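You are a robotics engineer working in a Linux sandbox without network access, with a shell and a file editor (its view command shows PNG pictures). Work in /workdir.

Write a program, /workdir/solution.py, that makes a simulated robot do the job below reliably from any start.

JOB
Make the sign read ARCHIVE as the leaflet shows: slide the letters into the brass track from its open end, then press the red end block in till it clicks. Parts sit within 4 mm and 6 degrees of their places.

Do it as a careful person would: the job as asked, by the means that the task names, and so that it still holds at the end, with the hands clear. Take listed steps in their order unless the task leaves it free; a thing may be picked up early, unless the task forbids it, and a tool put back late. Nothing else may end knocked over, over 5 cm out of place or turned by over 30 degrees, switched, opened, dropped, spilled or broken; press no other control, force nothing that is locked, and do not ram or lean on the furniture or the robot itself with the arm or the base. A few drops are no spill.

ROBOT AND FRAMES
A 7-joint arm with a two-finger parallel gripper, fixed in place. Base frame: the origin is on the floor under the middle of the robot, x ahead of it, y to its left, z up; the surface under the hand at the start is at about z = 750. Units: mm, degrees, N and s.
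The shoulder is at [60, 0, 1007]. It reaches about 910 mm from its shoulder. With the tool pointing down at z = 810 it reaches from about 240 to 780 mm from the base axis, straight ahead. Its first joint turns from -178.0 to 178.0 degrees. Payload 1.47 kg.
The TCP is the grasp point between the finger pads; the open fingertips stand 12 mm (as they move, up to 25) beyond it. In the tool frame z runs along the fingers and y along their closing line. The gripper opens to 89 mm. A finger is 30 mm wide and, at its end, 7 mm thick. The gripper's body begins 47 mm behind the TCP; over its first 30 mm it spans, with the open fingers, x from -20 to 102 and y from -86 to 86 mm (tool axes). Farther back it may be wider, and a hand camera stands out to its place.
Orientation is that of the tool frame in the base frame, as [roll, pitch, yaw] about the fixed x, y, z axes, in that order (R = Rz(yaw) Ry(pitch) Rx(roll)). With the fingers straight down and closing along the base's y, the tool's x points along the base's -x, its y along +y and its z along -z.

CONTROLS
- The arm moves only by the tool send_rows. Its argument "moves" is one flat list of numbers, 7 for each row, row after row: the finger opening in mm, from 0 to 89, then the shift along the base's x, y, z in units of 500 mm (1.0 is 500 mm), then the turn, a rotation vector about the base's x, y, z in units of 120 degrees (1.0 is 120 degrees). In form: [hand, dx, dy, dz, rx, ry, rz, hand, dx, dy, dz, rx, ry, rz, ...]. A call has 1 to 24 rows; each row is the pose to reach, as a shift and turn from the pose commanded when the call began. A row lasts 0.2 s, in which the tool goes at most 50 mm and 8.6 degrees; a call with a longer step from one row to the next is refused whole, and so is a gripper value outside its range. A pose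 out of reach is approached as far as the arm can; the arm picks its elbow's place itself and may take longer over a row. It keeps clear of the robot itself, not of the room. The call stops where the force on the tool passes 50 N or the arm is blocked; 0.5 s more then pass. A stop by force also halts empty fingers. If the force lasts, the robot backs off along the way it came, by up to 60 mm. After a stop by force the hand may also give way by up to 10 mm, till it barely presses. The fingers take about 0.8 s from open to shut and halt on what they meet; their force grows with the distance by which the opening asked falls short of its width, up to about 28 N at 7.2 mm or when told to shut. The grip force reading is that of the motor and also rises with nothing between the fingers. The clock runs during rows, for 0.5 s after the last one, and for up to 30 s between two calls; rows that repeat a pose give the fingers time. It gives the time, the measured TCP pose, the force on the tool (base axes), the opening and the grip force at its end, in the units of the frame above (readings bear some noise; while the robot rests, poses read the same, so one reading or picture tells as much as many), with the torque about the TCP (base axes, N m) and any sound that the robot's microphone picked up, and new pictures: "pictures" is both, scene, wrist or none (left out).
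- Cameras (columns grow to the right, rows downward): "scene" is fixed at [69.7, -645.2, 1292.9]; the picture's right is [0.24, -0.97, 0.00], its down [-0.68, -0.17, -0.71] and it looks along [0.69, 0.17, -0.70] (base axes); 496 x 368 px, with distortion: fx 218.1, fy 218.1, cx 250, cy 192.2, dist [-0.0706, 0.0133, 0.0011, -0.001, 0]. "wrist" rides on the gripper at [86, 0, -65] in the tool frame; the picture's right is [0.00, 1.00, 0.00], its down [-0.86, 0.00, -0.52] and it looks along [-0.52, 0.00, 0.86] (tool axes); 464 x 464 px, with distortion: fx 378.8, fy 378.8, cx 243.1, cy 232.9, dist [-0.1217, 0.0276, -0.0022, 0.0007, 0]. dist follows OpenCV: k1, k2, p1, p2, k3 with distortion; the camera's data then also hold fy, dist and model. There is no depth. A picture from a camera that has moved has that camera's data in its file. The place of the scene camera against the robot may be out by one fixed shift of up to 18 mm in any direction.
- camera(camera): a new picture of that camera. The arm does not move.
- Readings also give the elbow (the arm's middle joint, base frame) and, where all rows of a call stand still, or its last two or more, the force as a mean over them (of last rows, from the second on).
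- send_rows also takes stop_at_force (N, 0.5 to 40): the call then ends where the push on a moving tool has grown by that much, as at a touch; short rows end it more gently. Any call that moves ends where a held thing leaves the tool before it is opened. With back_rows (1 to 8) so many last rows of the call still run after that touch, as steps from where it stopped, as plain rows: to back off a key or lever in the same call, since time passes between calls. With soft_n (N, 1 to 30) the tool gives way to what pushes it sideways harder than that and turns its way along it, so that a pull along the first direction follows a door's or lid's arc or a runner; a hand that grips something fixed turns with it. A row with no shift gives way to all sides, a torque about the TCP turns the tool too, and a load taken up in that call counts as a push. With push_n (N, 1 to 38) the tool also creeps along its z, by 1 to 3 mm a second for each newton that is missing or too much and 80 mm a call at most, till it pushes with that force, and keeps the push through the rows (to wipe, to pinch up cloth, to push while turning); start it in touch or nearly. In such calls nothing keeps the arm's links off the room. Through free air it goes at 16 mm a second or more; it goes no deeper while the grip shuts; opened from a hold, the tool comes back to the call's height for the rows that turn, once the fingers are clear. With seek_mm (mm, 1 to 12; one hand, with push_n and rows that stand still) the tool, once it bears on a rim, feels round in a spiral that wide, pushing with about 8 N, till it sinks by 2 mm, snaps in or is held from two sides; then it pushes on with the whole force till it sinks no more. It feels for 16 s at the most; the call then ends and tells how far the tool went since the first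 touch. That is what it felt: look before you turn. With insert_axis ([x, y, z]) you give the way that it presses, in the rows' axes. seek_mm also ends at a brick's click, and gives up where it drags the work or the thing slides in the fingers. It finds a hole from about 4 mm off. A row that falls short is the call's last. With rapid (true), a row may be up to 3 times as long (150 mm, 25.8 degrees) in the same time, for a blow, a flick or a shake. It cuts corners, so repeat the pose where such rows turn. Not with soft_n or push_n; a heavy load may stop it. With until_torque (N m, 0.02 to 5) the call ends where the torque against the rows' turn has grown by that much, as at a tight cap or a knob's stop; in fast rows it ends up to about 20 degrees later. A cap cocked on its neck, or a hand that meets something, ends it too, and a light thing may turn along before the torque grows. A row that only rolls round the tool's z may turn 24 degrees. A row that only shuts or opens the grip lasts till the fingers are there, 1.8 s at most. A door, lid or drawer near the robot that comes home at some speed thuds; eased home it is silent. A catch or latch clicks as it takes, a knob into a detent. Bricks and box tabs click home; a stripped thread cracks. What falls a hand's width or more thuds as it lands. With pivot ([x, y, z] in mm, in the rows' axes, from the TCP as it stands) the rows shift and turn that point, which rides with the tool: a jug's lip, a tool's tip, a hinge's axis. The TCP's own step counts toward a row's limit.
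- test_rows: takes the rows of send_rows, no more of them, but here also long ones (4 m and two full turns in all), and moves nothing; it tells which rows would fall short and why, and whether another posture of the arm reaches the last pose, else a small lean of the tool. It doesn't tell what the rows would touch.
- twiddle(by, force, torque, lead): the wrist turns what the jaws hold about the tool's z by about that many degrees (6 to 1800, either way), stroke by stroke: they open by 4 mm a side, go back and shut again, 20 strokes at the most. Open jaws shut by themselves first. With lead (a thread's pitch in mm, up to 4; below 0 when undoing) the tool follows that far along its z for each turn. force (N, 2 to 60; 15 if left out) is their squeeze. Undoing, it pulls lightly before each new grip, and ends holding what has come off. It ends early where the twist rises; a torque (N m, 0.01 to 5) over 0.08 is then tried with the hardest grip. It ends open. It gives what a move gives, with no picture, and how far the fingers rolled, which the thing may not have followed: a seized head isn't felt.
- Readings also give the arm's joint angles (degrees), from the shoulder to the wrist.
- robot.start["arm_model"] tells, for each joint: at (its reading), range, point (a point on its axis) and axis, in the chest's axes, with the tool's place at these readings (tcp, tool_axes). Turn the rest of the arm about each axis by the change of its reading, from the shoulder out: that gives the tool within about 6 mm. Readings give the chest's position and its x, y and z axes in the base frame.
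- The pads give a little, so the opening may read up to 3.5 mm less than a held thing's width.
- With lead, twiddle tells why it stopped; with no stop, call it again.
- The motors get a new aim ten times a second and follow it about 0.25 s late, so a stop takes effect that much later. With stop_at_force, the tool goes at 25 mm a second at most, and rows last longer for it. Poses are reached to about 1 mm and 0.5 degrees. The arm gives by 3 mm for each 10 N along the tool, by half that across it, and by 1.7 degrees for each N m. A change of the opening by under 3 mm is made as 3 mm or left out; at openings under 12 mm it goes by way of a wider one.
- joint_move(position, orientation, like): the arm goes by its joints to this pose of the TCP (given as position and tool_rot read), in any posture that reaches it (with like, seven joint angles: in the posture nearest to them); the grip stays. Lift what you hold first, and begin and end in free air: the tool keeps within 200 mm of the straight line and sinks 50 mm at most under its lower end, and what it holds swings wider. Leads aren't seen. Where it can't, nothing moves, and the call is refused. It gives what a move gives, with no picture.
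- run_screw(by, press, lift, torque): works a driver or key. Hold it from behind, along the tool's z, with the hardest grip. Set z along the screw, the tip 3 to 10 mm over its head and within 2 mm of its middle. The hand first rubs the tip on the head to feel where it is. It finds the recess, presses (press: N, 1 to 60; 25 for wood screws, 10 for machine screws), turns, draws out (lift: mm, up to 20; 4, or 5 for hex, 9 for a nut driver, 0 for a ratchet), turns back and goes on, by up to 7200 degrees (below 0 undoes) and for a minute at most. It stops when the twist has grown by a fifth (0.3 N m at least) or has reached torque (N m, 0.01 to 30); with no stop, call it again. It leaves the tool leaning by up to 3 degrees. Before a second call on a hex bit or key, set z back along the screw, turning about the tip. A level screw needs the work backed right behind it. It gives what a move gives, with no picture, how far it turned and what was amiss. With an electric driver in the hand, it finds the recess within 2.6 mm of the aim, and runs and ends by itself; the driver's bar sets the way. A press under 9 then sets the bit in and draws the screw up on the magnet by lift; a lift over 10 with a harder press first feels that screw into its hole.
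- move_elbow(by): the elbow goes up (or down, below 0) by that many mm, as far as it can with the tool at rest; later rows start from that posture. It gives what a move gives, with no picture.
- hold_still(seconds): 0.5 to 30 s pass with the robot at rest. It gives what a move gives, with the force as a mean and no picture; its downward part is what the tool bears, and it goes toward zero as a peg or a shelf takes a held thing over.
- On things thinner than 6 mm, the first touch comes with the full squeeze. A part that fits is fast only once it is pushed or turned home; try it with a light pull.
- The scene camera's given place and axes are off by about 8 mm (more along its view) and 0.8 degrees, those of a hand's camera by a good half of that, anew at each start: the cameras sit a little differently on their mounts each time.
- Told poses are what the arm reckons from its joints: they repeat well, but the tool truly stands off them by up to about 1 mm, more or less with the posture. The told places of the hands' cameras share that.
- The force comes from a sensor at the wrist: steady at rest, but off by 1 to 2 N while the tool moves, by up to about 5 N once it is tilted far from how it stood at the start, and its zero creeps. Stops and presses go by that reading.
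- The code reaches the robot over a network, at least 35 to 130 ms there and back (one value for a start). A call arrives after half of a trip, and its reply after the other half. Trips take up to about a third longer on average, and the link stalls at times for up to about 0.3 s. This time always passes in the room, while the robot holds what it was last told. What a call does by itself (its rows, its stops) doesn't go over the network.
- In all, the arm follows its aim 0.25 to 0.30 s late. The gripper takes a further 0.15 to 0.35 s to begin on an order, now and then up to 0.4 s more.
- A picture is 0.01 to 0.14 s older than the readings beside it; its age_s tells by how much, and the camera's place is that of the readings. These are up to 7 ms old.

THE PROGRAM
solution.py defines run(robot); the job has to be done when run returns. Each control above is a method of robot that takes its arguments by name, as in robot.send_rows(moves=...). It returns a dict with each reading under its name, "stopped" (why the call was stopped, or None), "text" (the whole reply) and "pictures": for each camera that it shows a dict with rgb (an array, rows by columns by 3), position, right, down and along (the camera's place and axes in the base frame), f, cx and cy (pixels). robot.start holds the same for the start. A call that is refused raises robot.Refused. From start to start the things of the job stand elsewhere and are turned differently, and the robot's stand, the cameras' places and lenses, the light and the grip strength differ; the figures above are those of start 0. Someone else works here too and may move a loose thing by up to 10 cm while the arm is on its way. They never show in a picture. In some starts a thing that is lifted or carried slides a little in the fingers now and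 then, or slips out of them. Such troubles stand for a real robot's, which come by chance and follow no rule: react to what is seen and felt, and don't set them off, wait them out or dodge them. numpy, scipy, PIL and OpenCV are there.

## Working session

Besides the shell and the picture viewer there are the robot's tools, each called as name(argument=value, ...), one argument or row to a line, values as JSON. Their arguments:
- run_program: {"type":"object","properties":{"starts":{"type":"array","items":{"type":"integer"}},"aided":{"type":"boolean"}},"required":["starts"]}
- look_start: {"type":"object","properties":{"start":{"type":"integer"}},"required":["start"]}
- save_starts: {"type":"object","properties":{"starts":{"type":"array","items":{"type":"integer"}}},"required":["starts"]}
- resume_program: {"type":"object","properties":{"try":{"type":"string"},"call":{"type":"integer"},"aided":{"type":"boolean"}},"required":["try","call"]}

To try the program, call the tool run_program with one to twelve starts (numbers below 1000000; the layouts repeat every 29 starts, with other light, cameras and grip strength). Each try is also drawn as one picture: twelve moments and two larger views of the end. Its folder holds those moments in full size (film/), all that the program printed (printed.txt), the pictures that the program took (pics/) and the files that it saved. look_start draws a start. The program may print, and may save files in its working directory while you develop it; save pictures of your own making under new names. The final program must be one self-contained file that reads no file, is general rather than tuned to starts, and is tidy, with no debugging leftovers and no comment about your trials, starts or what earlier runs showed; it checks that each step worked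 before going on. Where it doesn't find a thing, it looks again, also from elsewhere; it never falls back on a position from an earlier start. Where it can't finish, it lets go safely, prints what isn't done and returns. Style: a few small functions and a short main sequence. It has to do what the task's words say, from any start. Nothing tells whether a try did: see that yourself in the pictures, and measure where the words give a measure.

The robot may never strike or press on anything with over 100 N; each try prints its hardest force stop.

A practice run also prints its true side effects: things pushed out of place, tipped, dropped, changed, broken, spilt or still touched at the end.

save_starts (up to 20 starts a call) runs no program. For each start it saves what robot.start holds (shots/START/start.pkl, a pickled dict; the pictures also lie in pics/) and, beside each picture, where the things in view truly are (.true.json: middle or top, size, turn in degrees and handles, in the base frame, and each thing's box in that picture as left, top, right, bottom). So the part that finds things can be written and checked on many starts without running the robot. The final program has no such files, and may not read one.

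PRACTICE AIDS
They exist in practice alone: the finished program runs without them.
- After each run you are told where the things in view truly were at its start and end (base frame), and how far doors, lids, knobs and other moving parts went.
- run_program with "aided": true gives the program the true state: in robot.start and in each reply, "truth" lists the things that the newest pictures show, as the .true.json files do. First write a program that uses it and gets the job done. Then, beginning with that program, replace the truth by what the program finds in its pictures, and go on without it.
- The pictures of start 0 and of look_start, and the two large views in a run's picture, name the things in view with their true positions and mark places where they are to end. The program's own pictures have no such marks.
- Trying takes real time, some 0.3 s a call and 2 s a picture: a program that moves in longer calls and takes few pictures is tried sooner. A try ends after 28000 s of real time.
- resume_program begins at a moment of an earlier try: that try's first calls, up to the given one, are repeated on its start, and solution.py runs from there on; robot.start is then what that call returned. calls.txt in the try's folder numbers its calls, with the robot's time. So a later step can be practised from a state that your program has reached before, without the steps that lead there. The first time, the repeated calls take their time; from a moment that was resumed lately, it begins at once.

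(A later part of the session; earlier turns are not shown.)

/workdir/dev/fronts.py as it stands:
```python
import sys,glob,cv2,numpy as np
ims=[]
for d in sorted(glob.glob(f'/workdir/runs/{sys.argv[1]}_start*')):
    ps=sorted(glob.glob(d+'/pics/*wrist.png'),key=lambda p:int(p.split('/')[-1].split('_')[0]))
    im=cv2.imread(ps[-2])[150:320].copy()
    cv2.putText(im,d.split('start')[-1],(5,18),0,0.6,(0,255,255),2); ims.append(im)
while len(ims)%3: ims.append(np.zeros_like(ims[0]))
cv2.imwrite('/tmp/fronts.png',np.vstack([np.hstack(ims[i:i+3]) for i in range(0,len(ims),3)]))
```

```bash
cd /workdir && sed -n 1260,1660p solution.py
```

```text
    arm.tried.append(start)
    travel(arm, bench, over(arm, bench, start))
    arm.set_grip(0)
    approach(arm, shift(z=40) @ start)
    approach(arm, start, 4)
    if sink and touch_down(arm, sink + 4):
        arm.move(shift(z=-4) @ arm.pose, 1)
    arm.move(shift(*pull) @ arm.pose, 3, stop_at_force=12)
    arm.move(shift(z=45) @ arm.pose, 10)


def make_do(arm, bench, part):
    """Drag a part that is hemmed in into the open; failing that, a grasp that may brush what is near."""
    way_out = plan_drag(arm, bench, part)
    if way_out:
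        drag(arm, bench, *way_out)
        raise Trouble("the part had to be dragged into the open")
    tight = plan_grasp(arm, bench, part, -1.5) or plan_grasp(arm, bench, part, -4)
    if not tight:
        raise Trouble("the part can be neither gripped nor dragged")
    return tight


def pocket_pose(arm, bench, part, grasp):
    """How the part is turned in the track's frame when this grasp sets it in the pocket, or None."""
    flips = [turn()] if part.name != BLOCK else [turn(z=180 * (grasp.tool[0, 0] < 0))]
    for flip in flips if part.name and grasp.fits_pocket else []:
        tool = bench.in_pocket(part.name).pose @ flip @ grasp.tool
        way_in = [shift(z=up) @ tool for up in (0, 20, 60)]
        if clearance(way_in, grasp.span + 10, bench, part).min() > 2 and can_descend(arm, bench, *way_in):
            return flip
    return None


def holds(arm, grasp):
    return (6 if grasp.rough else grasp.span - 4.5) < arm.opening < grasp.span + 2.5


def check_hold(arm, grasp):
    if not holds(arm, grasp):
        raise Trouble("the part is not in the fingers")


def see_part(arm, bench, part):
    """The part as a new picture shows it, if it is still in its place."""
    seen = refine(part, [arm.look()], bench.bodies(part), UNMOVED, (5, 4, 3, 2))
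    if seen.fit < 0.3 or norm(seen.centre - part.centre) > 4:
        raise Trouble("the part is not where it was")
    return seen


def pick_up(arm, bench, part):
    """Take the part from the desk; its grasp."""
    grasp, opening = plan_grasp(arm, bench, part, 1) or make_do(arm, bench, part)
    arm.tried.append(part.pose @ grasp.tool)
    standoff = part.pose @ grasp.tool @ shift(z=-STANDOFF)
    open_up(arm, bench)
    travel(arm, bench, over(arm, bench, standoff))
    arm.set_grip(opening)
    approach(arm, standoff)
    seen = see_part(arm, bench, part)
    approach(arm, seen.pose @ grasp.tool, 5)
    arm.set_grip(0 if grasp.rough else grasp.span - 9)
    hold = inv(seen.pose) @ arm.pose
    hold[:3, 3] += grasp.tool[:3, 1] * ((grasp.tool - hold)[:3, 3] @ grasp.tool[:3, 1])
    hold[:3, :3] = grasp.tool[:3, :3]
    grasp = replace(grasp, tool=hold, span=max(arm.opening + 1, 10) if grasp.rough else grasp.span)
    if not holds(arm, grasp):
        let_go(arm, opening)
        raise Trouble("the fingers missed the part")
    bench.loose.remove(part)
    arm.load = part, grasp
    arm.move(shift(z=12) @ arm.pose @ shift(z=-8), 6)
    arm.move(shift(z=12) @ standoff, 12)
    rise(arm, bench)
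    check_hold(arm, grasp)
    return grasp


def let_go(arm, opening):
    """Open the fingers and draw them back off the part."""
    arm.set_grip(min(opening, 89))
    arm.load = None
    arm.move(arm.pose @ shift(z=-STANDOFF), 10)


def slipped_poses(picture, held):
    """The held part's likeliest poses if it has slid or turned between the fingers."""
    pad = picture.tool @ shift(z=15)
    slips = np.array(list(product(range(-9, 10), range(-6, 15), range(-24, 25, 3))))
    poses = np.array([pad @ shift(x, 0, z) @ turn(y=angle) for x, z, angle in slips]) @ inv(pad) @ held.pose
    points, directions = held.edges()
    across = abs(directions @ (inv(held.pose) @ pad)[:3, 1])
    pixels, tangent = picture.tangents(apply_all(poses, points), directions @ poses[:, :3, :3].transpose(0, 2, 1))
    shown = ~hidden(points, apply_all(inv(poses), picture.eye[None]), held.boxes)
    score = ((picture.alignment(pixels, tangent) - 0.3) * shown) @ (0.2 + across) / across.sum()
    return poses[np.argsort(abs(slips) @ [0.012, 0.008, 0.005] - score)[:6]]


def see_hold(arm, picture, part, grasp):
    """The grasp as the picture shows it. A part's place along the fingers is taken over only if it clearly slipped."""
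    check_hold(arm, grasp)
    held = replace(part, pose=picture.tool @ inv(grasp.tool))

    def slip(fit):
        """How far the fit lies down from the held part, how far aside of it, and how much it is turned."""
        moved = fit.centre - held.centre
        return np.array([abs(moved[2]), norm(moved[:2]), norm(rotvec(fit.pose @ inv(held.pose)))])

    def merit(fit):
        votes, counts = edge_votes(fit, [picture], [])
        return (votes / (counts + 3)) @ (0.2 + abs(grasp.tool[:3, 1])) - slip(fit) @ [0.015, 0.04, 0.025]

    sunk = [picture.tool @ shift(*-by * picture.tool[2, :3] * [1, 0, 1]) @ inv(grasp.tool) for by in range(0, 13, 2)]
    fits = [refine(replace(part, pose=pose), [picture], [], IN_HAND, (4, 3, 2), picture.tool)
            for pose in (*sunk, *slipped_poses(picture, held))]
    best = max(fits, key=merit)
    if (slip(best) < [2, 2.5, 3]).all():
        return replace(grasp, tool=grasp.tool @ shift(y=(held.centre - best.centre) @ picture.tool[:3, 1]))
    return replace(grasp, tool=inv(best.pose) @ picture.tool)


def can_put(arm, bench, part, grasp, place):
    tool = place @ grasp.tool
    way = np.array([shift(z=40) @ tool, tool, tool @ shift(z=-STANDOFF)])
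    return clearance(shift(z=6) @ way, grasp.span + 16, bench, part).min() > 6 and can_descend(arm, bench, *way)


def free_place(arm, bench, part, grasp):
    """A pose for the held part on the bare desk before the board from which it is easy to take again."""
    spots = apply(bench.board, plan_grid(np.arange(-300, 301, 50), (-105, -150, -195), DESK)).reshape(-1, 3)
    places = np.array([shift(*spot) @ turn(z=yaw) @ grasp.rest for spot in spots for yaw in range(0, 360, 20)])
    tools = places @ grasp.tool
    postures, _ = arm.kinematics.solve(tools)
    low, high = arm.kinematics.limits.T
    strain = np.maximum(40 - np.minimum(postures - low, high - postures), 0).sum(1) + np.maximum(30 - abs(postures[:, 5]), 0)
    crowding = sum(np.maximum(130 - norm(places[:, :3, 3] - other.centre, axis=1), 0) for other in bench.loose)
    reach = norm(places[:, :2, 3] - arm.kinematics.points[0, :2], axis=1)
    brink = -apply(inv(bench.board), places[:, :3, 3])[:, 1]
    cost = 2 * (strain + crowding) + 0.6 * brink + 0.3 * abs(reach - 490) + 0.05 * norm((tools - arm.pose)[:, :2, 3], axis=1)
    for index in np.argsort(cost + [arm.misgiving(tool) for tool in tools]):
        if can_put(arm, bench, part, grasp, places[index]):
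            return places[index]
    raise Trouble("no free place on the desk")


def touch_down(arm, depth, force=3):
    """Lower the hand slowly, by `depth` at most; True if it touched."""
    return feel(arm, shift(z=-depth) @ arm.pose, 1.2, force)


def put_down(arm, bench, place=None):
    """Put the held part in this pose, or else on the bare desk as upright as it goes, and look at it there."""
    part, grasp = arm.load
    if place is None or not can_put(arm, bench, part, grasp, place):
        place = free_place(arm, bench, part, grasp)
    arm.tried.append(place @ grasp.tool)
    travel(arm, bench, shift(z=30) @ place @ grasp.tool)
    if not grasp.rough:
        grasp = see_hold(arm, arm.look(), part, grasp)
    if not feel(arm, shift(z=8) @ place @ grasp.tool, 4, 4):
        touch_down(arm, 20)
    let_go(arm, grasp.span + 16)
    inspect(arm, bench, replace(part, pose=place))


# ---------------------------------------------------------------- loading the track

def see_track(pictures, bench, bodies=()):
    """Note where the pictures show the track, at or near its last place."""
    tiles = [(part.pose, part.boxes) for part in bench.parts()]
    signs = [refine(Sign(bench.track @ shift(x, y)), pictures, [*tiles, *bodies], LEVEL, (6, 4, 3, 2))
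             for x, y in product((0, -8, 8, -16, 16), repeat=2)]
    sign = signs[0] if signs[0].fit > 0.45 else max(signs, key=lambda sign: sign.evidence)
    if sign.fit < 0.3 or sign.evidence < 40:
        raise Trouble("the track is not where it was")
    bench.track = sign.pose


def aim(arm, point, target):
    """Bring a point of the tool frame as near to the target as the arm's steps allow."""
    for gain in (1, 0.7, 0.5, 0.5):
        error = target - apply(arm.pose, point)
        if abs(error[:2]).max() < 0.55:
            break
        arm.send([np.r_[gain * error, 0, 0, 0]] * 2)


def find_pocket(arm, bench, seated, grasp, force):
    """Lower the held part at spots round the tool's seated pose; True once its foot sinks below the rim."""
    foot, rim = inv(grasp.tool)[:3, 3], TRACK_TOP - TRACK_FLOOR + 0.8
    for offset in ((0, 0), (0, 0.8), (0, -0.8), (1, 0), (-1, 0), (1, 0.8), (-1, -0.8), (1, -0.8), (-1, 0.8),
                   (0, 1.6), (0, -1.6), (2, 0), (-2, 0), (0, 2.4), (0, -2.4), (0, 0)):
        goal = shift(*bench.track[:3, :3] @ [*offset, rim + 3]) @ seated
        arm.move(goal, 5)
        aim(arm, foot, apply(goal, foot))
        touch_down(arm, rim + 8, force)
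        check_hold(arm, grasp)
        height = (arm.pose - seated)[2, 3]
        # A foot that holds against a light pull has gone in as well.
        if height < rim - 3.4 or feel(arm, shift(z=4) @ arm.pose, 0.7, 2.5):
            touch_down(arm, 5)
            return True
        rim = max(rim, height)
    return False


def set_in_pocket(arm, bench, part, grasp, flip):
    """Lower the held part into the pocket at the track's open end and let go of it."""
    def hover(height):
        return shift(z=height) @ bench.in_pocket(part.name).pose @ flip @ grasp.tool

    travel(arm, bench, shift(z=CRUISE - hover(0)[2, 3]) @ shift(*-45 * hover(0)[:2, 0]) @ hover(0))
    pictures = [arm.look()]
    grasp = see_hold(arm, pictures[0], part, grasp)
    arm.move(shift(z=CRUISE - hover(0)[2, 3]) @ hover(0), 20)
    approach(arm, hover(18))
    pictures.append(arm.look())
    grasp = see_hold(arm, pictures[1], part, grasp)
    see_track(pictures, bench, [(pictures[1].tool @ inv(grasp.tool), part.boxes)])
    arm.load = part, grasp
    if not find_pocket(arm, bench, hover(0), grasp, 8 if part.name == BLOCK else 3):
        put_down(arm, bench)
        if part.name == BLOCK:
            slide_home(arm, bench, WORD[-1])
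        raise Trouble("the part does not go into the pocket")
    let_go(arm, grasp.span + 10)


def pusher(arm, bench, x, tips):
    """The pose that has the shut fingers' middle at x along the track and their tips at that height."""
    heading = 180 * (arm.pose[:3, 0] @ bench.track[:3, 0] > 0)
    return bench.track @ shift(x, 0, tips + fingertip(0)) @ turn(z=heading) @ DOWN


def slide_home(arm, bench, letter):
    """Push the tile from the pocket along the track until it meets its neighbour."""
    def behind(x, higher=0):
        return pusher(arm, bench, x + 15, TRACK_TOP + 4 + higher)

    home = apply(inv(bench.track), bench.slot(letter).centre)[0] + WIDTH[letter] / 2
    travel(arm, bench, over(arm, bench, behind(POCKET_END + 4)))
    arm.set_grip(0)
    approach(arm, behind(POCKET_END + 4))
    arm.move(behind(home + 4), 4, stop_at_force=3)
    for force in (2.5, 4, 6):
        met = not arm.move(behind(home - 3), 0.5, stop_at_force=force)
        short = (arm.pose - behind(home))[:3, 3] @ bench.track[:3, 0]
        arm.move(behind(home + short + 4), 4)
        if short < 3.5:
            break
    rise(arm, bench)
    if not met or short >= 3.5:
        raise Trouble("the tile did not slide home")


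def press_home(arm, bench):
    """Press the end block down with the shut fingers, giving way to side forces, until it clicks."""
    above = pusher(arm, bench, POCKET_START + 18.5, TRACK_FLOOR + 36)
    travel(arm, bench, over(arm, bench, above))
    arm.set_grip(0)
    approach(arm, above)
    idle = arm.force
    if touch_down(arm, 16):
        for _ in range(30):
            push = arm.force - idle
            if push[2] > 44 or arm.heard_click:
                break
            arm.send([np.r_[np.clip(0.15 * push[:2], -1, 1), -2 if push[2] < 38 else -1, 0, 0, 0]] * 2)
        if arm.heard_click:
            arm.send([[0, 0, -1.5, 0, 0, 0]] * 3)
    arm.send(np.outer(np.arange(1, 13), [0, 0, 4, 0, 0, 0]))
    if not arm.heard_click:
        raise Trouble("the end block did not click")


# ---------------------------------------------------------------- the job

def seek(bench, name):
    """The part of this name, or else the tile with a hidden letter that is most likely to be it."""
    unread = [part for part in bench.loose if not part.name and name != BLOCK and abs(part.width - WIDTH[name]) < 3]
    choice = [part for part in bench.loose if part.name == name] or unread
    if not choice:
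        raise Trouble("the part is not in sight")
    return min(choice, key=lambda part: abs(part.width - WIDTH[name]))


def advance(arm, bench, name):
    """One move toward getting the part into the sign; True once it is there.

    A part that is in the way, unread or not held right for the pocket is first put on the bare desk.
    """
    part = seek(bench, name)
    if not (part.name and bench.in_track(part)):
        in_the_way = [other for other in bench.loose if box_distance(apply(inv(bench.track), other.centre), FINGER_ROOM) < 0]
        part = next((other for other in in_the_way if other is not part), part)
        grasp = pick_up(arm, bench, part)
        flip = pocket_pose(arm, bench, part, grasp) if part.name == name else None
        if flip is None:
            bench.upset |= {part.name} & set(bench.spares)
            put_down(arm, bench)
            return False
        set_in_pocket(arm, bench, part, grasp, flip)
    if name == BLOCK:
        press_home(arm, bench)
    else:
        slide_home(arm, bench, name)
    bench.loose = [other for other in bench.loose if other is not part]
    bench.placed.append(name)
    return True


def put_back(arm, bench, name):
    """One move toward standing a spare tile as it stood at first; True once it does."""
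    part, home = seek(bench, name), bench.spares[name]
    if part.name and part.is_at(home):
        bench.upset.discard(name)
        return True
    grasp = pick_up(arm, bench, part)
    put_down(arm, bench, home if part.name and grasp.fits_pocket else None)
    return False


def empty_hand(arm, bench):
    if arm.load and holds(arm, arm.load[1]):
        put_down(arm, bench)
    arm.load = None


def persist(arm, bench, step, name):
    """Repeat a step on one part until it is done; after each setback, look at the whole desk again."""
    spreads, in_doubt = cycle((0, 0.4, -0.5, 1.2)), False
    arm.tried.clear()
    for _ in range(20):
        try:
            if in_doubt:
                empty_hand(arm, bench)
                look_round(arm, bench, next(spreads))
            if step(arm, bench, name):
                return
            in_doubt = False
        except Trouble as trouble:
            print(f"{name}: {trouble}; looking again")
            in_doubt = True
    raise Trouble(f"{name} could not be put in place")


def is_seen(slot, pictures, bench):
    """Whether the pictures show the part in its place in the sign."""
    if slot.name == BLOCK:
        seen = refine(slot, pictures, bench.bodies(slot), UNMOVED)
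        return seen.fit > 0.2 and apart(seen.pose, slot.pose) < 4
    tiles = [Part(slot.pose @ shift(along), slot.width) for along in (-3, -1.5, 0, 1.5, 3)]
    for tile in tiles:
        read_letter(tile, pictures, [])
    return any(tile.name == slot.name for tile in tiles)


def check_sign(arm, bench):
    """Look at the sign from the front; the parts that are not seen in their places."""
    open_up(arm, bench)
    pictures = [look_at(arm, bench, apply(bench.track, [x, 0, 800]), bearing(bench.track[:, 1]) + 0.4 * x, 45, 250)
                for x in (-60, 10, 80)]
    see_track(pictures, bench)
    return [name for name in bench.placed if not is_seen(bench.slot(name), pictures, bench)]


def clear_off(arm, bench):
    """Leave the hand empty and above the desk."""
    try:
        empty_hand(arm, bench)
        travel(arm, bench, shift(z=70) @ home_pose(bench))
    except (Trouble, arm.robot.Refused):
        if arm.load:
            touch_down(arm, arm.pose[2, 3] - DESK)
            let_go(arm, arm.opening + 16)
        rise(arm, bench)


def run(robot):
    arm, bench, undone = Arm(robot), None, [*WORD, BLOCK]
    try:
        bench = find_board(arm)
        get_bearings(arm, bench)
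        while undone:
            persist(arm, bench, put_back if undone[0] in SPARES else advance, undone[0])
            undone = undone[1:] or sorted(bench.upset)
        undone = check_sign(arm, bench)
    except (Trouble, robot.Refused) as trouble:
        print(f"Stopped: {trouble}")
    if bench:
        clear_off(arm, bench)
    print("Not in place: " + ", ".join(undone) if undone else f"The sign reads {WORD} and the end block is home.")
```

run_program(
  starts=[87000,87001,87002,87004,87006,87007,87013,87017,87018,87020,87023,87028],
)

```text
start 87000: the program ran to its end; ended at 1005 s after 545 calls; force stops 0; side effects: none; picture: runs/039_start87000/film.png
truly, at the start (base frame, mm): letter a tile middle [484.0, -421.0, 782.0], turned -135.0 degrees; letter r tile middle [188.0, -616.0, 763.0], turned -148.0 degrees; letter c tile middle [465.0, -188.0, 770.0], turned 71.0 degrees; letter h tile middle [185.0, -518.0, 782.0], turned 161.0 degrees; letter i tile middle [439.0, -449.0, 782.0], turned -141.0 degrees; letter v tile middle [524.0, -180.0, 782.0], turned -166.0 degrees; letter e tile middle [617.0, -347.0, 782.0], turned 6.0 degrees; end block middle [320.0, -546.0, 770.0], turned 114.0 degrees; letter n tile middle [545.0, -361.0, 782.0], turned -135.0 degrees; sign base middle [398.0, -370.0, 785.0], turned -135.0 degrees; index card middle [764.0, -170.0, 751.0], turned -132.0 degrees; stationery drawer middle [328.0, -186.0, 637.0], slid to 0.0 (shut 0.0, open 270.0); sign parts board middle [435.0, -407.0, 764.0], turned -135.0 degrees
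truly, at the end (base frame, mm): letter a tile middle [463.0, -305.0, 805.0], turned -135.0 degrees; letter r tile middle [444.0, -325.0, 805.0], turned -135.0 degrees; letter c tile middle [425.0, -344.0, 805.0], turned -135.0 degrees; letter h tile middle [406.0, -363.0, 805.0], turned -135.0 degrees; letter i tile middle [391.0, -378.0, 805.0], turned -135.0 degrees; letter v tile middle [375.0, -394.0, 805.0], turned -135.0 degrees; letter e tile middle [356.0, -414.0, 805.0], turned -135.0 degrees; end block middle [334.0, -435.0, 797.0], turned -135.0 degrees; sign base middle [399.0, -370.0, 785.0], turned -135.0 degrees; sign parts board middle [435.0, -407.0, 764.0], turned -135.0 degrees; letter n tile middle [545.0, -361.0, 782.0], turned -135.0 degrees; letter f tile middle [371.0, -534.0, 782.0], turned -135.0 degrees; stationery drawer middle [328.0, -186.0, 637.0], slid to 0.0 (shut 0.0, open 270.0); sign leaflet middle [614.0, -548.0, 883.0], turned -133.0 degrees
truly, parts that move: stationery drawer slides from 0 (shut) to 270 (open) mm: 0 at the start, 0 to 0 on the way, 0 at the end; white-clipped folder cover turns from 0 (shut) to 182 (open) degrees: -0 at the start, -0 to -0 on the way, -0 at the end; manila folder cover turns from 0 (shut) to 182 (open) degrees: -0 at the start, -0 to -0 on the way, -0 at the end; navy folder cover turns from 0 (shut) to 182 (open) degrees: -0 at the start, -0 to -0 on the way, -0 at the end; cleaning drawer slides from 0 (shut) to 270 (open) mm: 0 at the start, 0 to 0 on the way, 0 at the end
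The sign reads ARCHIVE and the end block is home.

start 87001: the program ran to its end; ended at 834 s after 434 calls; force stops 0; side effects: none; picture: runs/039_start87001/film.png
truly, at the start (base frame, mm): letter a tile middle [520.0, -456.0, 782.0], turned -135.0 degrees; letter r tile middle [314.0, -553.0, 782.0], turned 120.0 degrees; letter c tile middle [382.0, -341.0, 770.0], turned -72.0 degrees; letter h tile middle [210.0, -612.0, 770.0], turned 157.0 degrees; letter i tile middle [465.0, -477.0, 782.0], turned 103.0 degrees; letter v tile middle [499.0, -218.0, 770.0], turned 52.0 degrees; letter e tile middle [600.0, -348.0, 782.0], turned 37.0 degrees; end block middle [295.0, -648.0, 770.0], turned 49.0 degrees; stationery drawer middle [363.0, -222.0, 637.0], slid to 0.0 (shut 0.0, open 270.0)
truly, at the end (base frame, mm): letter a tile middle [498.0, -340.0, 805.0], turned -135.0 degrees; letter r tile middle [479.0, -360.0, 805.0], turned -135.0 degrees; letter c tile middle [461.0, -379.0, 805.0], turned -135.0 degrees; letter h tile middle [441.0, -398.0, 805.0], turned -135.0 degrees; letter i tile middle [426.0, -413.0, 805.0], turned -135.0 degrees; letter v tile middle [410.0, -429.0, 805.0], turned -135.0 degrees; letter e tile middle [391.0, -448.0, 805.0], turned -135.0 degrees; end block middle [370.0, -470.0, 797.0], turned -135.0 degrees; sign base middle [434.0, -405.0, 785.0], turned -135.0 degrees; sign parts board middle [470.0, -442.0, 764.0], turned -135.0 degrees; letter n tile middle [580.0, -396.0, 782.0], turned -135.0 degrees; letter f tile middle [407.0, -569.0, 782.0], turned -135.0 degrees; stationery drawer middle [363.0, -222.0, 637.0], slid to 0.0 (shut 0.0, open 270.0); sign leaflet middle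 [646.0, -596.0, 883.0], turned -136.0 degrees
truly, parts that move: stationery drawer slides from 0 (shut) to 270 (open) mm: 0 at the start, 0 to 0 on the way, 0 at the end; white-clipped folder cover turns from 0 (shut) to 182 (open) degrees: -0 at the start, -0 to -0 on the way, -0 at the end; manila folder cover turns from 0 (shut) to 182 (open) degrees: -0 at the start, -0 to -0 on the way, -0 at the end; navy folder cover turns from 0 (shut) to 182 (open) degrees: -0 at the start, -0 to -0 on the way, -0 at the end
The sign reads ARCHIVE and the end block is home.

start 87002: the program ran to its end; ended at 1128 s after 623 calls; force stops 0; side effects: none; picture: runs/039_start87002/film.png
truly, at the start (base frame, mm): letter a tile middle [327.0, -600.0, 782.0], turned 58.0 degrees; letter r tile middle [17.0, -742.0, 770.0], turned -17.0 degrees; letter c tile middle [114.0, -519.0, 758.0], turned -115.0 degrees; letter h tile middle [160.0, -659.0, 782.0], turned 1.0 degrees; letter i tile middle [315.0, -537.0, 782.0], turned 86.0 degrees; letter v tile middle [329.0, -312.0, 770.0], turned 147.0 degrees; letter e tile middle [447.0, -351.0, 782.0], turned -122.0 degrees; end block middle [118.0, -807.0, 758.0], turned -17.0 degrees; index card middle [622.0, -311.0, 751.0], turned -132.0 degrees; rubber stamp middle [700.0, -375.0, 789.0], turned -130.0 degrees; letter n tile middle [403.0, -502.0, 782.0], turned -135.0 degrees
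truly, at the end (base frame, mm): letter a tile middle [322.0, -447.0, 805.0], turned -135.0 degrees; letter r tile middle [302.0, -466.0, 805.0], turned -135.0 degrees; letter c tile middle [284.0, -485.0, 805.0], turned -135.0 degrees; letter h tile middle [264.0, -504.0, 805.0], turned -135.0 degrees; letter i tile middle [249.0, -520.0, 805.0], turned -135.0 degrees; letter v tile middle [233.0, -535.0, 805.0], turned -135.0 degrees; letter e tile middle [214.0, -555.0, 805.0], turned -135.0 degrees; end block middle [193.0, -576.0, 797.0], turned 46.0 degrees; sign base middle [257.0, -511.0, 785.0], turned -135.0 degrees; sign parts board middle [294.0, -548.0, 764.0], turned -135.0 degrees; letter n tile middle [403.0, -502.0, 782.0], turned -135.0 degrees; letter f tile middle [230.0, -675.0, 782.0], turned -135.0 degrees; sign leaflet middle [460.0, -703.0, 883.0], turned -135.0 degrees
truly, parts that move: white-clipped folder cover turns from 0 (shut) to 182 (open) degrees: -0 at the start, -0 to -0 on the way, -0 at the end; manila folder cover turns from 0 (shut) to 182 (open) degrees: -0 at the start, -0 to -0 on the way, -0 at the end; navy folder cover turns from 0 (shut) to 182 (open) degrees: -0 at the start, -0 to -0 on the way, -0 at the end
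C: the part is not where it was; looking again
The sign reads ARCHIVE and the end block is home.

start 87004: the program ran to its end; ended at 1056 s after 576 calls; force stops 0; side effects: none; picture: runs/039_start87004/film.png
truly, at the start (base frame, mm): letter a tile middle [360.0, -600.0, 782.0], turned -49.0 degrees; letter r tile middle [105.0, -620.0, 782.0], turned -18.0 degrees; letter c tile middle [179.0, -462.0, 770.0], turned -176.0 degrees; letter h tile middle [62.0, -751.0, 770.0], turned -49.0 degrees; letter i tile middle [296.0, -602.0, 782.0], turned -37.0 degrees; letter v tile middle [261.0, -373.0, 765.0], turned -38.0 degrees; letter e tile middle [491.0, -433.0, 782.0], turned 149.0 degrees; end block middle [75.0, -793.0, 758.0], turned -140.0 degrees; sign base middle [257.0, -511.0, 785.0], turned -135.0 degrees; letter f tile middle [230.0, -675.0, 782.0], turned -135.0 degrees; sign parts board middle [293.0, -548.0, 764.0], turned -135.0 degrees
truly, at the end (base frame, mm): letter a tile middle [322.0, -447.0, 805.0], turned -135.0 degrees; letter r tile middle [302.0, -466.0, 805.0], turned -135.0 degrees; letter c tile middle [283.0, -485.0, 805.0], turned -135.0 degrees; letter h tile middle [264.0, -504.0, 805.0], turned -135.0 degrees; letter i tile middle [249.0, -519.0, 805.0], turned -135.0 degrees; letter v tile middle [233.0, -536.0, 805.0], turned -135.0 degrees; letter e tile middle [214.0, -555.0, 805.0], turned -135.0 degrees; end block middle [193.0, -576.0, 797.0], turned 45.0 degrees; sign base middle [257.0, -512.0, 785.0], turned -135.0 degrees; sign parts board middle [293.0, -548.0, 764.0], turned -135.0 degrees; letter n tile middle [403.0, -502.0, 782.0], turned -135.0 degrees; letter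 f tile middle [230.0, -675.0, 782.0], turned -135.0 degrees; sign leaflet middle [460.0, -718.0, 883.0], turned -135.0 degrees
truly, parts that move: white-clipped folder cover turns from 0 (shut) to 182 (open) degrees: -0 at the start, -0 to -0 on the way, -0 at the end; manila folder cover turns from 0 (shut) to 182 (open) degrees: -0 at the start, -0 to -0 on the way, -0 at the end; navy folder cover turns from 0 (shut) to 182 (open) degrees: -0 at the start, -0 to -0 on the way, -0 at the end
V: the part is not where it was; looking again
The sign reads ARCHIVE and the end block is home.

start 87006: the program ran to its end; ended at 1291 s after 719 calls; force stops 0; side effects: none; picture: runs/039_start87006/film.png
truly, at the start (base frame, mm): letter a tile middle [471.0, -544.0, 782.0], turned -158.0 degrees; letter r tile middle [170.0, -712.0, 770.0], turned -70.0 degrees; letter c tile middle [434.0, -285.0, 763.0], turned 126.0 degrees; letter h tile middle [187.0, -627.0, 782.0], turned 93.0 degrees; letter i tile middle [418.0, -578.0, 782.0], turned -173.0 degrees; letter v tile middle [382.0, -315.0, 758.0], turned -165.0 degrees; letter e tile middle [588.0, -365.0, 782.0], turned -24.0 degrees; end block middle [309.0, -712.0, 770.0], turned 119.0 degrees
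truly, at the end (base frame, mm): letter a tile middle [428.0, -412.0, 805.0], turned -135.0 degrees; letter r tile middle [408.0, -431.0, 805.0], turned -135.0 degrees; letter c tile middle [390.0, -450.0, 805.0], turned -135.0 degrees; letter h tile middle [370.0, -469.0, 805.0], turned -135.0 degrees; letter i tile middle [355.0, -484.0, 805.0], turned -135.0 degrees; letter v tile middle [339.0, -500.0, 805.0], turned -135.0 degrees; letter e tile middle [320.0, -520.0, 805.0], turned -135.0 degrees; end block middle [299.0, -541.0, 797.0], turned 45.0 degrees; sign base middle [363.0, -476.0, 785.0], turned -135.0 degrees; sign parts board middle [400.0, -513.0, 764.0], turned -135.0 degrees; letter n tile middle [509.0, -467.0, 782.0], turned -135.0 degrees; letter f tile middle [336.0, -640.0, 782.0], turned -135.0 degrees; sign leaflet middle [548.0, -692.0, 883.0], turned -134.0 degrees
truly, parts that move: white-clipped folder cover turns from 0 (shut) to 182 (open) degrees: -0 at the start, -0 to -0 on the way, -0 at the end; manila folder cover turns from 0 (shut) to 182 (open) degrees: -0 at the start, -0 to -0 on the way, -0 at the end; navy folder cover turns from 0 (shut) to 182 (open) degrees: -0 at the start, -0 to -0 on the way, -0 at the end; stationery drawer slides from 0 (shut) to 270 (open) mm: 0 at the start, 0 to 0 on the way, 0 at the end
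C: the held thing left the tool; looking again
H: the part is not in the fingers; looking again
The sign reads ARCHIVE and the end block is home.

start 87007: the program ran to its end; ended at 1223 s after 682 calls; force stops 0; side effects: none; picture: runs/039_start87007/film.png
truly, at the start (base frame, mm): letter a tile middle [349.0, -526.0, 782.0], turned 101.0 degrees; letter r tile middle [76.0, -568.0, 763.0], turned 138.0 degrees; letter c tile middle [397.0, -322.0, 782.0], turned -172.0 degrees; letter h tile middle [134.0, -619.0, 782.0], turned 179.0 degrees; letter i tile middle [312.0, -609.0, 782.0], turned -69.0 degrees; letter v tile middle [206.0, -424.0, 765.0], turned -35.0 degrees; letter e tile middle [495.0, -372.0, 782.0], turned 35.0 degrees; sign base middle [257.0, -511.0, 785.0], turned -135.0 degrees; letter f tile middle [230.0, -675.0, 782.0], turned -135.0 degrees; sign parts board middle [294.0, -548.0, 764.0], turned -135.0 degrees
truly, at the end (base frame, mm): letter a tile middle [322.0, -447.0, 805.0], turned -135.0 degrees; letter r tile middle [302.0, -466.0, 805.0], turned -135.0 degrees; letter c tile middle [284.0, -485.0, 805.0], turned -135.0 degrees; letter h tile middle [264.0, -504.0, 805.0], turned -135.0 degrees; letter i tile middle [249.0, -519.0, 805.0], turned -135.0 degrees; letter v tile middle [233.0, -536.0, 805.0], turned -135.0 degrees; letter e tile middle [214.0, -555.0, 805.0], turned -135.0 degrees; end block middle [193.0, -576.0, 797.0], turned 45.0 degrees; sign base middle [257.0, -512.0, 785.0], turned -135.0 degrees; sign parts board middle [294.0, -548.0, 764.0], turned -135.0 degrees; letter n tile middle [403.0, -502.0, 782.0], turned -135.0 degrees; letter f tile middle [230.0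, -675.0, 782.0], turned -135.0 degrees; sign leaflet middle [458.0, -705.0, 883.0], turned -134.0 degrees
truly, parts that move: white-clipped folder cover turns from 0 (shut) to 182 (open) degrees: -0 at the start, -0 to -0 on the way, -0 at the end; navy folder cover turns from 0 (shut) to 182 (open) degrees: -0 at the start, -0 to -0 on the way, -0 at the end; manila folder cover turns from 0 (shut) to 182 (open) degrees: -0 at the start, -0 to -0 on the way, -0 at the end
end block: the part had to be dragged into the open; looking again
The sign reads ARCHIVE and the end block is home.

start 87013: the program ran to its end; ended at 788 s after 423 calls; force stops 0; side effects: none; picture: runs/039_start87013/film.png
truly, at the start (base frame, mm): letter a tile middle [409.0, -533.0, 782.0], turned -112.0 degrees; letter r tile middle [126.0, -636.0, 782.0], turned -90.0 degrees; letter c tile middle [255.0, -387.0, 770.0], turned -84.0 degrees; letter h tile middle [109.0, -701.0, 770.0], turned 157.0 degrees; letter i tile middle [326.0, -520.0, 783.0], turned -122.0 degrees; letter v tile middle [394.0, -361.0, 782.0], turned 52.0 degrees; letter e tile middle [534.0, -260.0, 770.0], turned -150.0 degrees; end block middle [170.0, -779.0, 758.0], turned 31.0 degrees; sign base middle [292.0, -476.0, 785.0], turned -135.0 degrees; letter n tile middle [438.0, -467.0, 782.0], turned -135.0 degrees; sign parts board middle [329.0, -513.0, 764.0], turned -135.0 degrees; letter f tile middle [265.0, -640.0, 782.0], turned -135.0 degrees; sign leaflet middle [526.0, -653.0, 883.0], turned -135.0 degrees
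truly, at the end (base frame, mm): letter a tile middle [357.0, -412.0, 805.0], turned -135.0 degrees; letter r tile middle [338.0, -431.0, 805.0], turned -135.0 degrees; letter c tile middle [319.0, -450.0, 805.0], turned -135.0 degrees; letter h tile middle [299.0, -469.0, 805.0], turned -135.0 degrees; letter i tile middle [284.0, -485.0, 805.0], turned -135.0 degrees; letter v tile middle [268.0, -501.0, 805.0], turned -135.0 degrees; letter e tile middle [250.0, -520.0, 805.0], turned -135.0 degrees; end block middle [228.0, -541.0, 797.0], turned -135.0 degrees; sign base middle [292.0, -476.0, 785.0], turned -135.0 degrees; sign parts board middle [329.0, -513.0, 764.0], turned -135.0 degrees; letter n tile middle [438.0, -467.0, 782.0], turned -135.0 degrees; letter f tile middle [265.0, -640.0, 782.0], turned -135.0 degrees; sign leaflet middle [526.0, -653.0, 883.0], turned -135.0 degrees
truly, parts that move: white-clipped folder cover turns from 0 (shut) to 182 (open) degrees: -0 at the start, -0 to -0 on the way, -0 at the end; manila folder cover turns from 0 (shut) to 182 (open) degrees: -0 at the start, -0 to -0 on the way, -0 at the end; navy folder cover turns from 0 (shut) to 182 (open) degrees: -0 at the start, -0 to -0 on the way, -0 at the end
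The sign reads ARCHIVE and the end block is home.

start 87017: the program ran to its end; ended at 953 s after 500 calls; force stops 0; side effects: none; picture: runs/039_start87017/film.png
truly, at the start (base frame, mm): letter a tile middle [471.0, -400.0, 782.0], turned 124.0 degrees; letter r tile middle [204.0, -494.0, 782.0], turned -91.0 degrees; letter c tile middle [292.0, -357.0, 770.0], turned -101.0 degrees; letter h tile middle [154.0, -552.0, 770.0], turned 117.0 degrees; letter i tile middle [440.0, -452.0, 782.0], turned -117.0 degrees; letter v tile middle [521.0, -189.0, 782.0], turned 70.0 degrees; letter e tile middle [712.0, -246.0, 762.0], turned -16.0 degrees; end block middle [344.0, -684.0, 758.0], turned -92.0 degrees; letter f tile middle [371.0, -534.0, 782.0], turned -135.0 degrees
truly, at the end (base frame, mm): letter a tile middle [463.0, -305.0, 805.0], turned -135.0 degrees; letter r tile middle [444.0, -325.0, 805.0], turned -135.0 degrees; letter c tile middle [425.0, -344.0, 805.0], turned -135.0 degrees; letter h tile middle [405.0, -363.0, 805.0], turned -135.0 degrees; letter i tile middle [391.0, -378.0, 805.0], turned -135.0 degrees; letter v tile middle [375.0, -394.0, 805.0], turned -135.0 degrees; letter e tile middle [356.0, -413.0, 805.0], turned -135.0 degrees; end block middle [334.0, -435.0, 797.0], turned -135.0 degrees; sign base middle [399.0, -370.0, 785.0], turned -135.0 degrees; sign parts board middle [435.0, -407.0, 764.0], turned -135.0 degrees; letter n tile middle [545.0, -361.0, 782.0], turned -135.0 degrees; letter f tile middle [371.0, -534.0, 782.0], turned -135.0 degrees; stationery drawer middle [328.0, -186.0, 637.0], slid to 0.0 (shut 0.0, open 270.0); sign leaflet middle [605.0, -564.0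, 883.0], turned -134.0 degrees
truly, parts that move: stationery drawer slides from 0 (shut) to 270 (open) mm: 0 at the start, 0 to 0 on the way, 0 at the end; white-clipped folder cover turns from 0 (shut) to 182 (open) degrees: -0 at the start, -0 to -0 on the way, -0 at the end; manila folder cover turns from 0 (shut) to 182 (open) degrees: -0 at the start, -0 to -0 on the way, -0 at the end; navy folder cover turns from 0 (shut) to 182 (open) degrees: -0 at the start, -0 to -0 on the way, -0 at the end
The sign reads ARCHIVE and the end block is home.

start 87018: the program ran to its end; ended at 1068 s after 566 calls; force stops 0; side effects: none; picture: runs/039_start87018/film.png
truly, at the start (base frame, mm): letter a tile middle [388.0, -559.0, 782.0], turned -61.0 degrees; letter r tile middle [61.0, -741.0, 770.0], turned -71.0 degrees; letter c tile middle [254.0, -398.0, 770.0], turned 144.0 degrees; letter h tile middle [45.0, -687.0, 782.0], turned 162.0 degrees; letter i tile middle [319.0, -606.0, 782.0], turned -18.0 degrees; letter v tile middle [167.0, -481.0, 770.0], turned -99.0 degrees; letter e tile middle [482.0, -367.0, 782.0], turned 6.0 degrees; end block middle [129.0, -803.0, 758.0], turned -72.0 degrees; sign base middle [257.0, -511.0, 785.0], turned -135.0 degrees; letter f tile middle [230.0, -675.0, 782.0], turned -135.0 degrees; sign parts board middle [294.0, -548.0, 764.0], turned -135.0 degrees
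truly, at the end (base frame, mm): letter a tile middle [322.0, -447.0, 805.0], turned -135.0 degrees; letter r tile middle [302.0, -466.0, 805.0], turned -135.0 degrees; letter c tile middle [283.0, -485.0, 805.0], turned -135.0 degrees; letter h tile middle [264.0, -504.0, 805.0], turned -135.0 degrees; letter i tile middle [249.0, -520.0, 805.0], turned -135.0 degrees; letter v tile middle [233.0, -536.0, 805.0], turned -135.0 degrees; letter e tile middle [214.0, -555.0, 805.0], turned -135.0 degrees; end block middle [193.0, -576.0, 797.0], turned 45.0 degrees; sign base middle [257.0, -511.0, 785.0], turned -135.0 degrees; sign parts board middle [294.0, -548.0, 764.0], turned -135.0 degrees; letter n tile middle [403.0, -502.0, 782.0], turned -135.0 degrees; letter f tile middle [230.0, -675.0, 782.0], turned -135.0 degrees; sign leaflet middle [440.0, -725.0, 883.0], turned -137.0 degrees
truly, parts that move: white-clipped folder cover turns from 0 (shut) to 182 (open) degrees: -0 at the start, -0 to -0 on the way, -0 at the end; manila folder cover turns from 0 (shut) to 182 (open) degrees: -0 at the start, -0 to -0 on the way, -0 at the end; navy folder cover turns from 0 (shut) to 182 (open) degrees: -0 at the start, -0 to -0 on the way, -0 at the end
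E: the part is not in the fingers; looking again
The sign reads ARCHIVE and the end block is home.

start 87020: the program ran to its end; ended at 1152 s after 612 calls; force stops 0; side effects: none; picture: runs/039_start87020/film.png
truly, at the start (base frame, mm): letter a tile middle [406.0, -455.0, 782.0], turned -71.0 degrees; letter r tile middle [137.0, -612.0, 763.0], turned -125.0 degrees; letter c tile middle [401.0, -227.0, 770.0], turned 178.0 degrees; letter h tile middle [207.0, -593.0, 782.0], turned -161.0 degrees; letter i tile middle [378.0, -494.0, 782.0], turned -41.0 degrees; letter v tile middle [430.0, -198.0, 758.0], turned -111.0 degrees; letter e tile middle [605.0, -310.0, 782.0], turned -14.0 degrees; end block middle [190.0, -677.0, 758.0], turned 15.0 degrees; sign base middle [363.0, -405.0, 785.0], turned -135.0 degrees; letter n tile middle [509.0, -396.0, 782.0], turned -135.0 degrees; sign parts board middle [400.0, -442.0, 764.0], turned -135.0 degrees; letter f tile middle [336.0, -569.0, 782.0], turned -135.0 degrees
truly, at the end (base frame, mm): letter a tile middle [427.0, -340.0, 805.0], turned -135.0 degrees; letter r tile middle [408.0, -360.0, 805.0], turned -135.0 degrees; letter c tile middle [390.0, -379.0, 805.0], turned -135.0 degrees; letter h tile middle [370.0, -398.0, 805.0], turned -135.0 degrees; letter i tile middle [355.0, -413.0, 805.0], turned -135.0 degrees; letter v tile middle [339.0, -429.0, 805.0], turned -135.0 degrees; letter e tile middle [320.0, -448.0, 805.0], turned -135.0 degrees; end block middle [299.0, -470.0, 797.0], turned -135.0 degrees; sign base middle [363.0, -405.0, 785.0], turned -135.0 degrees; sign parts board middle [400.0, -442.0, 764.0], turned -135.0 degrees; letter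 n tile middle [509.0, -396.0, 782.0], turned -135.0 degrees; letter f tile middle [336.0, -569.0, 782.0], turned -135.0 degrees; sign leaflet middle [539.0, -622.0, 883.0], turned -135.0 degrees
truly, parts that move: white-clipped folder cover turns from 0 (shut) to 182 (open) degrees: -0 at the start, -0 to -0 on the way, -0 at the end; manila folder cover turns from 0 (shut) to 182 (open) degrees: -0 at the start, -0 to -0 on the way, -0 at the end; navy folder cover turns from 0 (shut) to 182 (open) degrees: -0 at the start, -0 to -0 on the way, -0 at the end
end block: the part is not where it was; looking again
The sign reads ARCHIVE and the end block is home.

start 87023: the program ran to its end; ended at 1312 s after 775 calls; force stops 0; side effects: none; picture: runs/039_start87023/film.png
truly, at the start (base frame, mm): letter a tile middle [470.0, -570.0, 782.0], turned 11.0 degrees; letter r tile middle [170.0, -687.0, 782.0], turned 33.0 degrees; letter c tile middle [388.0, -398.0, 770.0], turned -90.0 degrees; letter h tile middle [151.0, -777.0, 770.0], turned -2.0 degrees; letter i tile middle [394.0, -607.0, 782.0], turned -163.0 degrees; letter v tile middle [474.0, -437.0, 782.0], turned 79.0 degrees; letter e tile middle [556.0, -421.0, 782.0], turned 169.0 degrees; end block middle [295.0, -814.0, 770.0], turned 45.0 degrees; sign base middle [363.0, -547.0, 785.0], turned -135.0 degrees; letter n tile middle [509.0, -537.0, 782.0], turned -135.0 degrees
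truly, at the end (base frame, mm): letter a tile middle [428.0, -482.0, 805.0], turned -135.0 degrees; letter r tile middle [408.0, -501.0, 805.0], turned -135.0 degrees; letter c tile middle [389.0, -520.0, 805.0], turned -135.0 degrees; letter h tile middle [370.0, -540.0, 805.0], turned -135.0 degrees; letter i tile middle [355.0, -555.0, 805.0], turned -135.0 degrees; letter v tile middle [339.0, -571.0, 805.0], turned -135.0 degrees; letter e tile middle [320.0, -590.0, 805.0], turned -135.0 degrees; end block middle [299.0, -611.0, 797.0], turned -135.0 degrees; sign base middle [363.0, -547.0, 785.0], turned -135.0 degrees; sign parts board middle [400.0, -583.0, 764.0], turned -135.0 degrees; letter f tile middle [336.0, -711.0, 782.0], turned -135.0 degrees; sign leaflet middle [582.0, -713.0, 883.0], turned -135.0 degrees
truly, parts that move: white-clipped folder cover turns from 0 (shut) to 182 (open) degrees: -0 at the start, -0 to -0 on the way, -0 at the end; manila folder cover turns from 0 (shut) to 182 (open) degrees: -0 at the start, -0 to -0 on the way, -0 at the end; navy folder cover turns from 0 (shut) to 182 (open) degrees: -0 at the start, -0 to -0 on the way, -0 at the end
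A: the part is not in the fingers; looking again
R: the held thing left the tool; looking again
R: the part is not in sight; looking again
end block: the part is not where it was; looking again
The sign reads ARCHIVE and the end block is home.

start 87028: the program ran to its end; ended at 806 s after 439 calls; force stops 0; side effects: none; picture: runs/039_start87028/film.png
truly, at the start (base frame, mm): letter a tile middle [462.0, -484.0, 782.0], turned 176.0 degrees; letter r tile middle [229.0, -600.0, 782.0], turned -130.0 degrees; letter c tile middle [349.0, -310.0, 770.0], turned -45.0 degrees; letter h tile middle [136.0, -681.0, 770.0], turned -96.0 degrees; letter i tile middle [382.0, -532.0, 782.0], turned 108.0 degrees; letter v tile middle [419.0, -218.0, 770.0], turned 106.0 degrees; letter e tile middle [518.0, -339.0, 782.0], turned 41.0 degrees; end block middle [272.0, -774.0, 758.0], turned 42.0 degrees; sign base middle [327.0, -441.0, 785.0], turned -135.0 degrees; letter f tile middle [301.0, -605.0, 782.0], turned -135.0 degrees; sign parts board middle [364.0, -477.0, 764.0], turned -135.0 degrees; letter n tile middle [474.0, -431.0, 782.0], turned -135.0 degrees
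truly, at the end (base frame, mm): letter a tile middle [392.0, -376.0, 805.0], turned -135.0 degrees; letter r tile middle [373.0, -396.0, 805.0], turned -135.0 degrees; letter c tile middle [354.0, -415.0, 805.0], turned -135.0 degrees; letter h tile middle [335.0, -434.0, 805.0], turned -135.0 degrees; letter i tile middle [320.0, -449.0, 805.0], turned -135.0 degrees; letter v tile middle [303.0, -465.0, 805.0], turned -135.0 degrees; letter e tile middle [285.0, -484.0, 805.0], turned -135.0 degrees; end block middle [263.0, -505.0, 797.0], turned 45.0 degrees; sign base middle [327.0, -441.0, 785.0], turned -135.0 degrees; sign parts board middle [364.0, -477.0, 764.0], turned -135.0 degrees; letter n tile middle [474.0, -431.0, 782.0], turned -135.0 degrees; letter f tile middle [301.0, -605.0, 782.0], turned -135.0 degrees; sign leaflet middle [546.0, -624.0, 883.0], turned -133.0 degrees
truly, parts that move: white-clipped folder cover turns from 0 (shut) to 182 (open) degrees: -0 at the start, -0 to -0 on the way, -0 at the end; manila folder cover turns from 0 (shut) to 182 (open) degrees: -0 at the start, -0 to -0 on the way, -0 at the end; navy folder cover turns from 0 (shut) to 182 (open) degrees: -0 at the start, -0 to -0 on the way, -0 at the end
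The sign reads ARCHIVE and the end block is home.
```

```bash
cd /workdir && python3 dev/fronts.py 039; ls runs/039_start87023
```

```text
calls.txt
film
film.png
pics
printed.txt
solution.py
```

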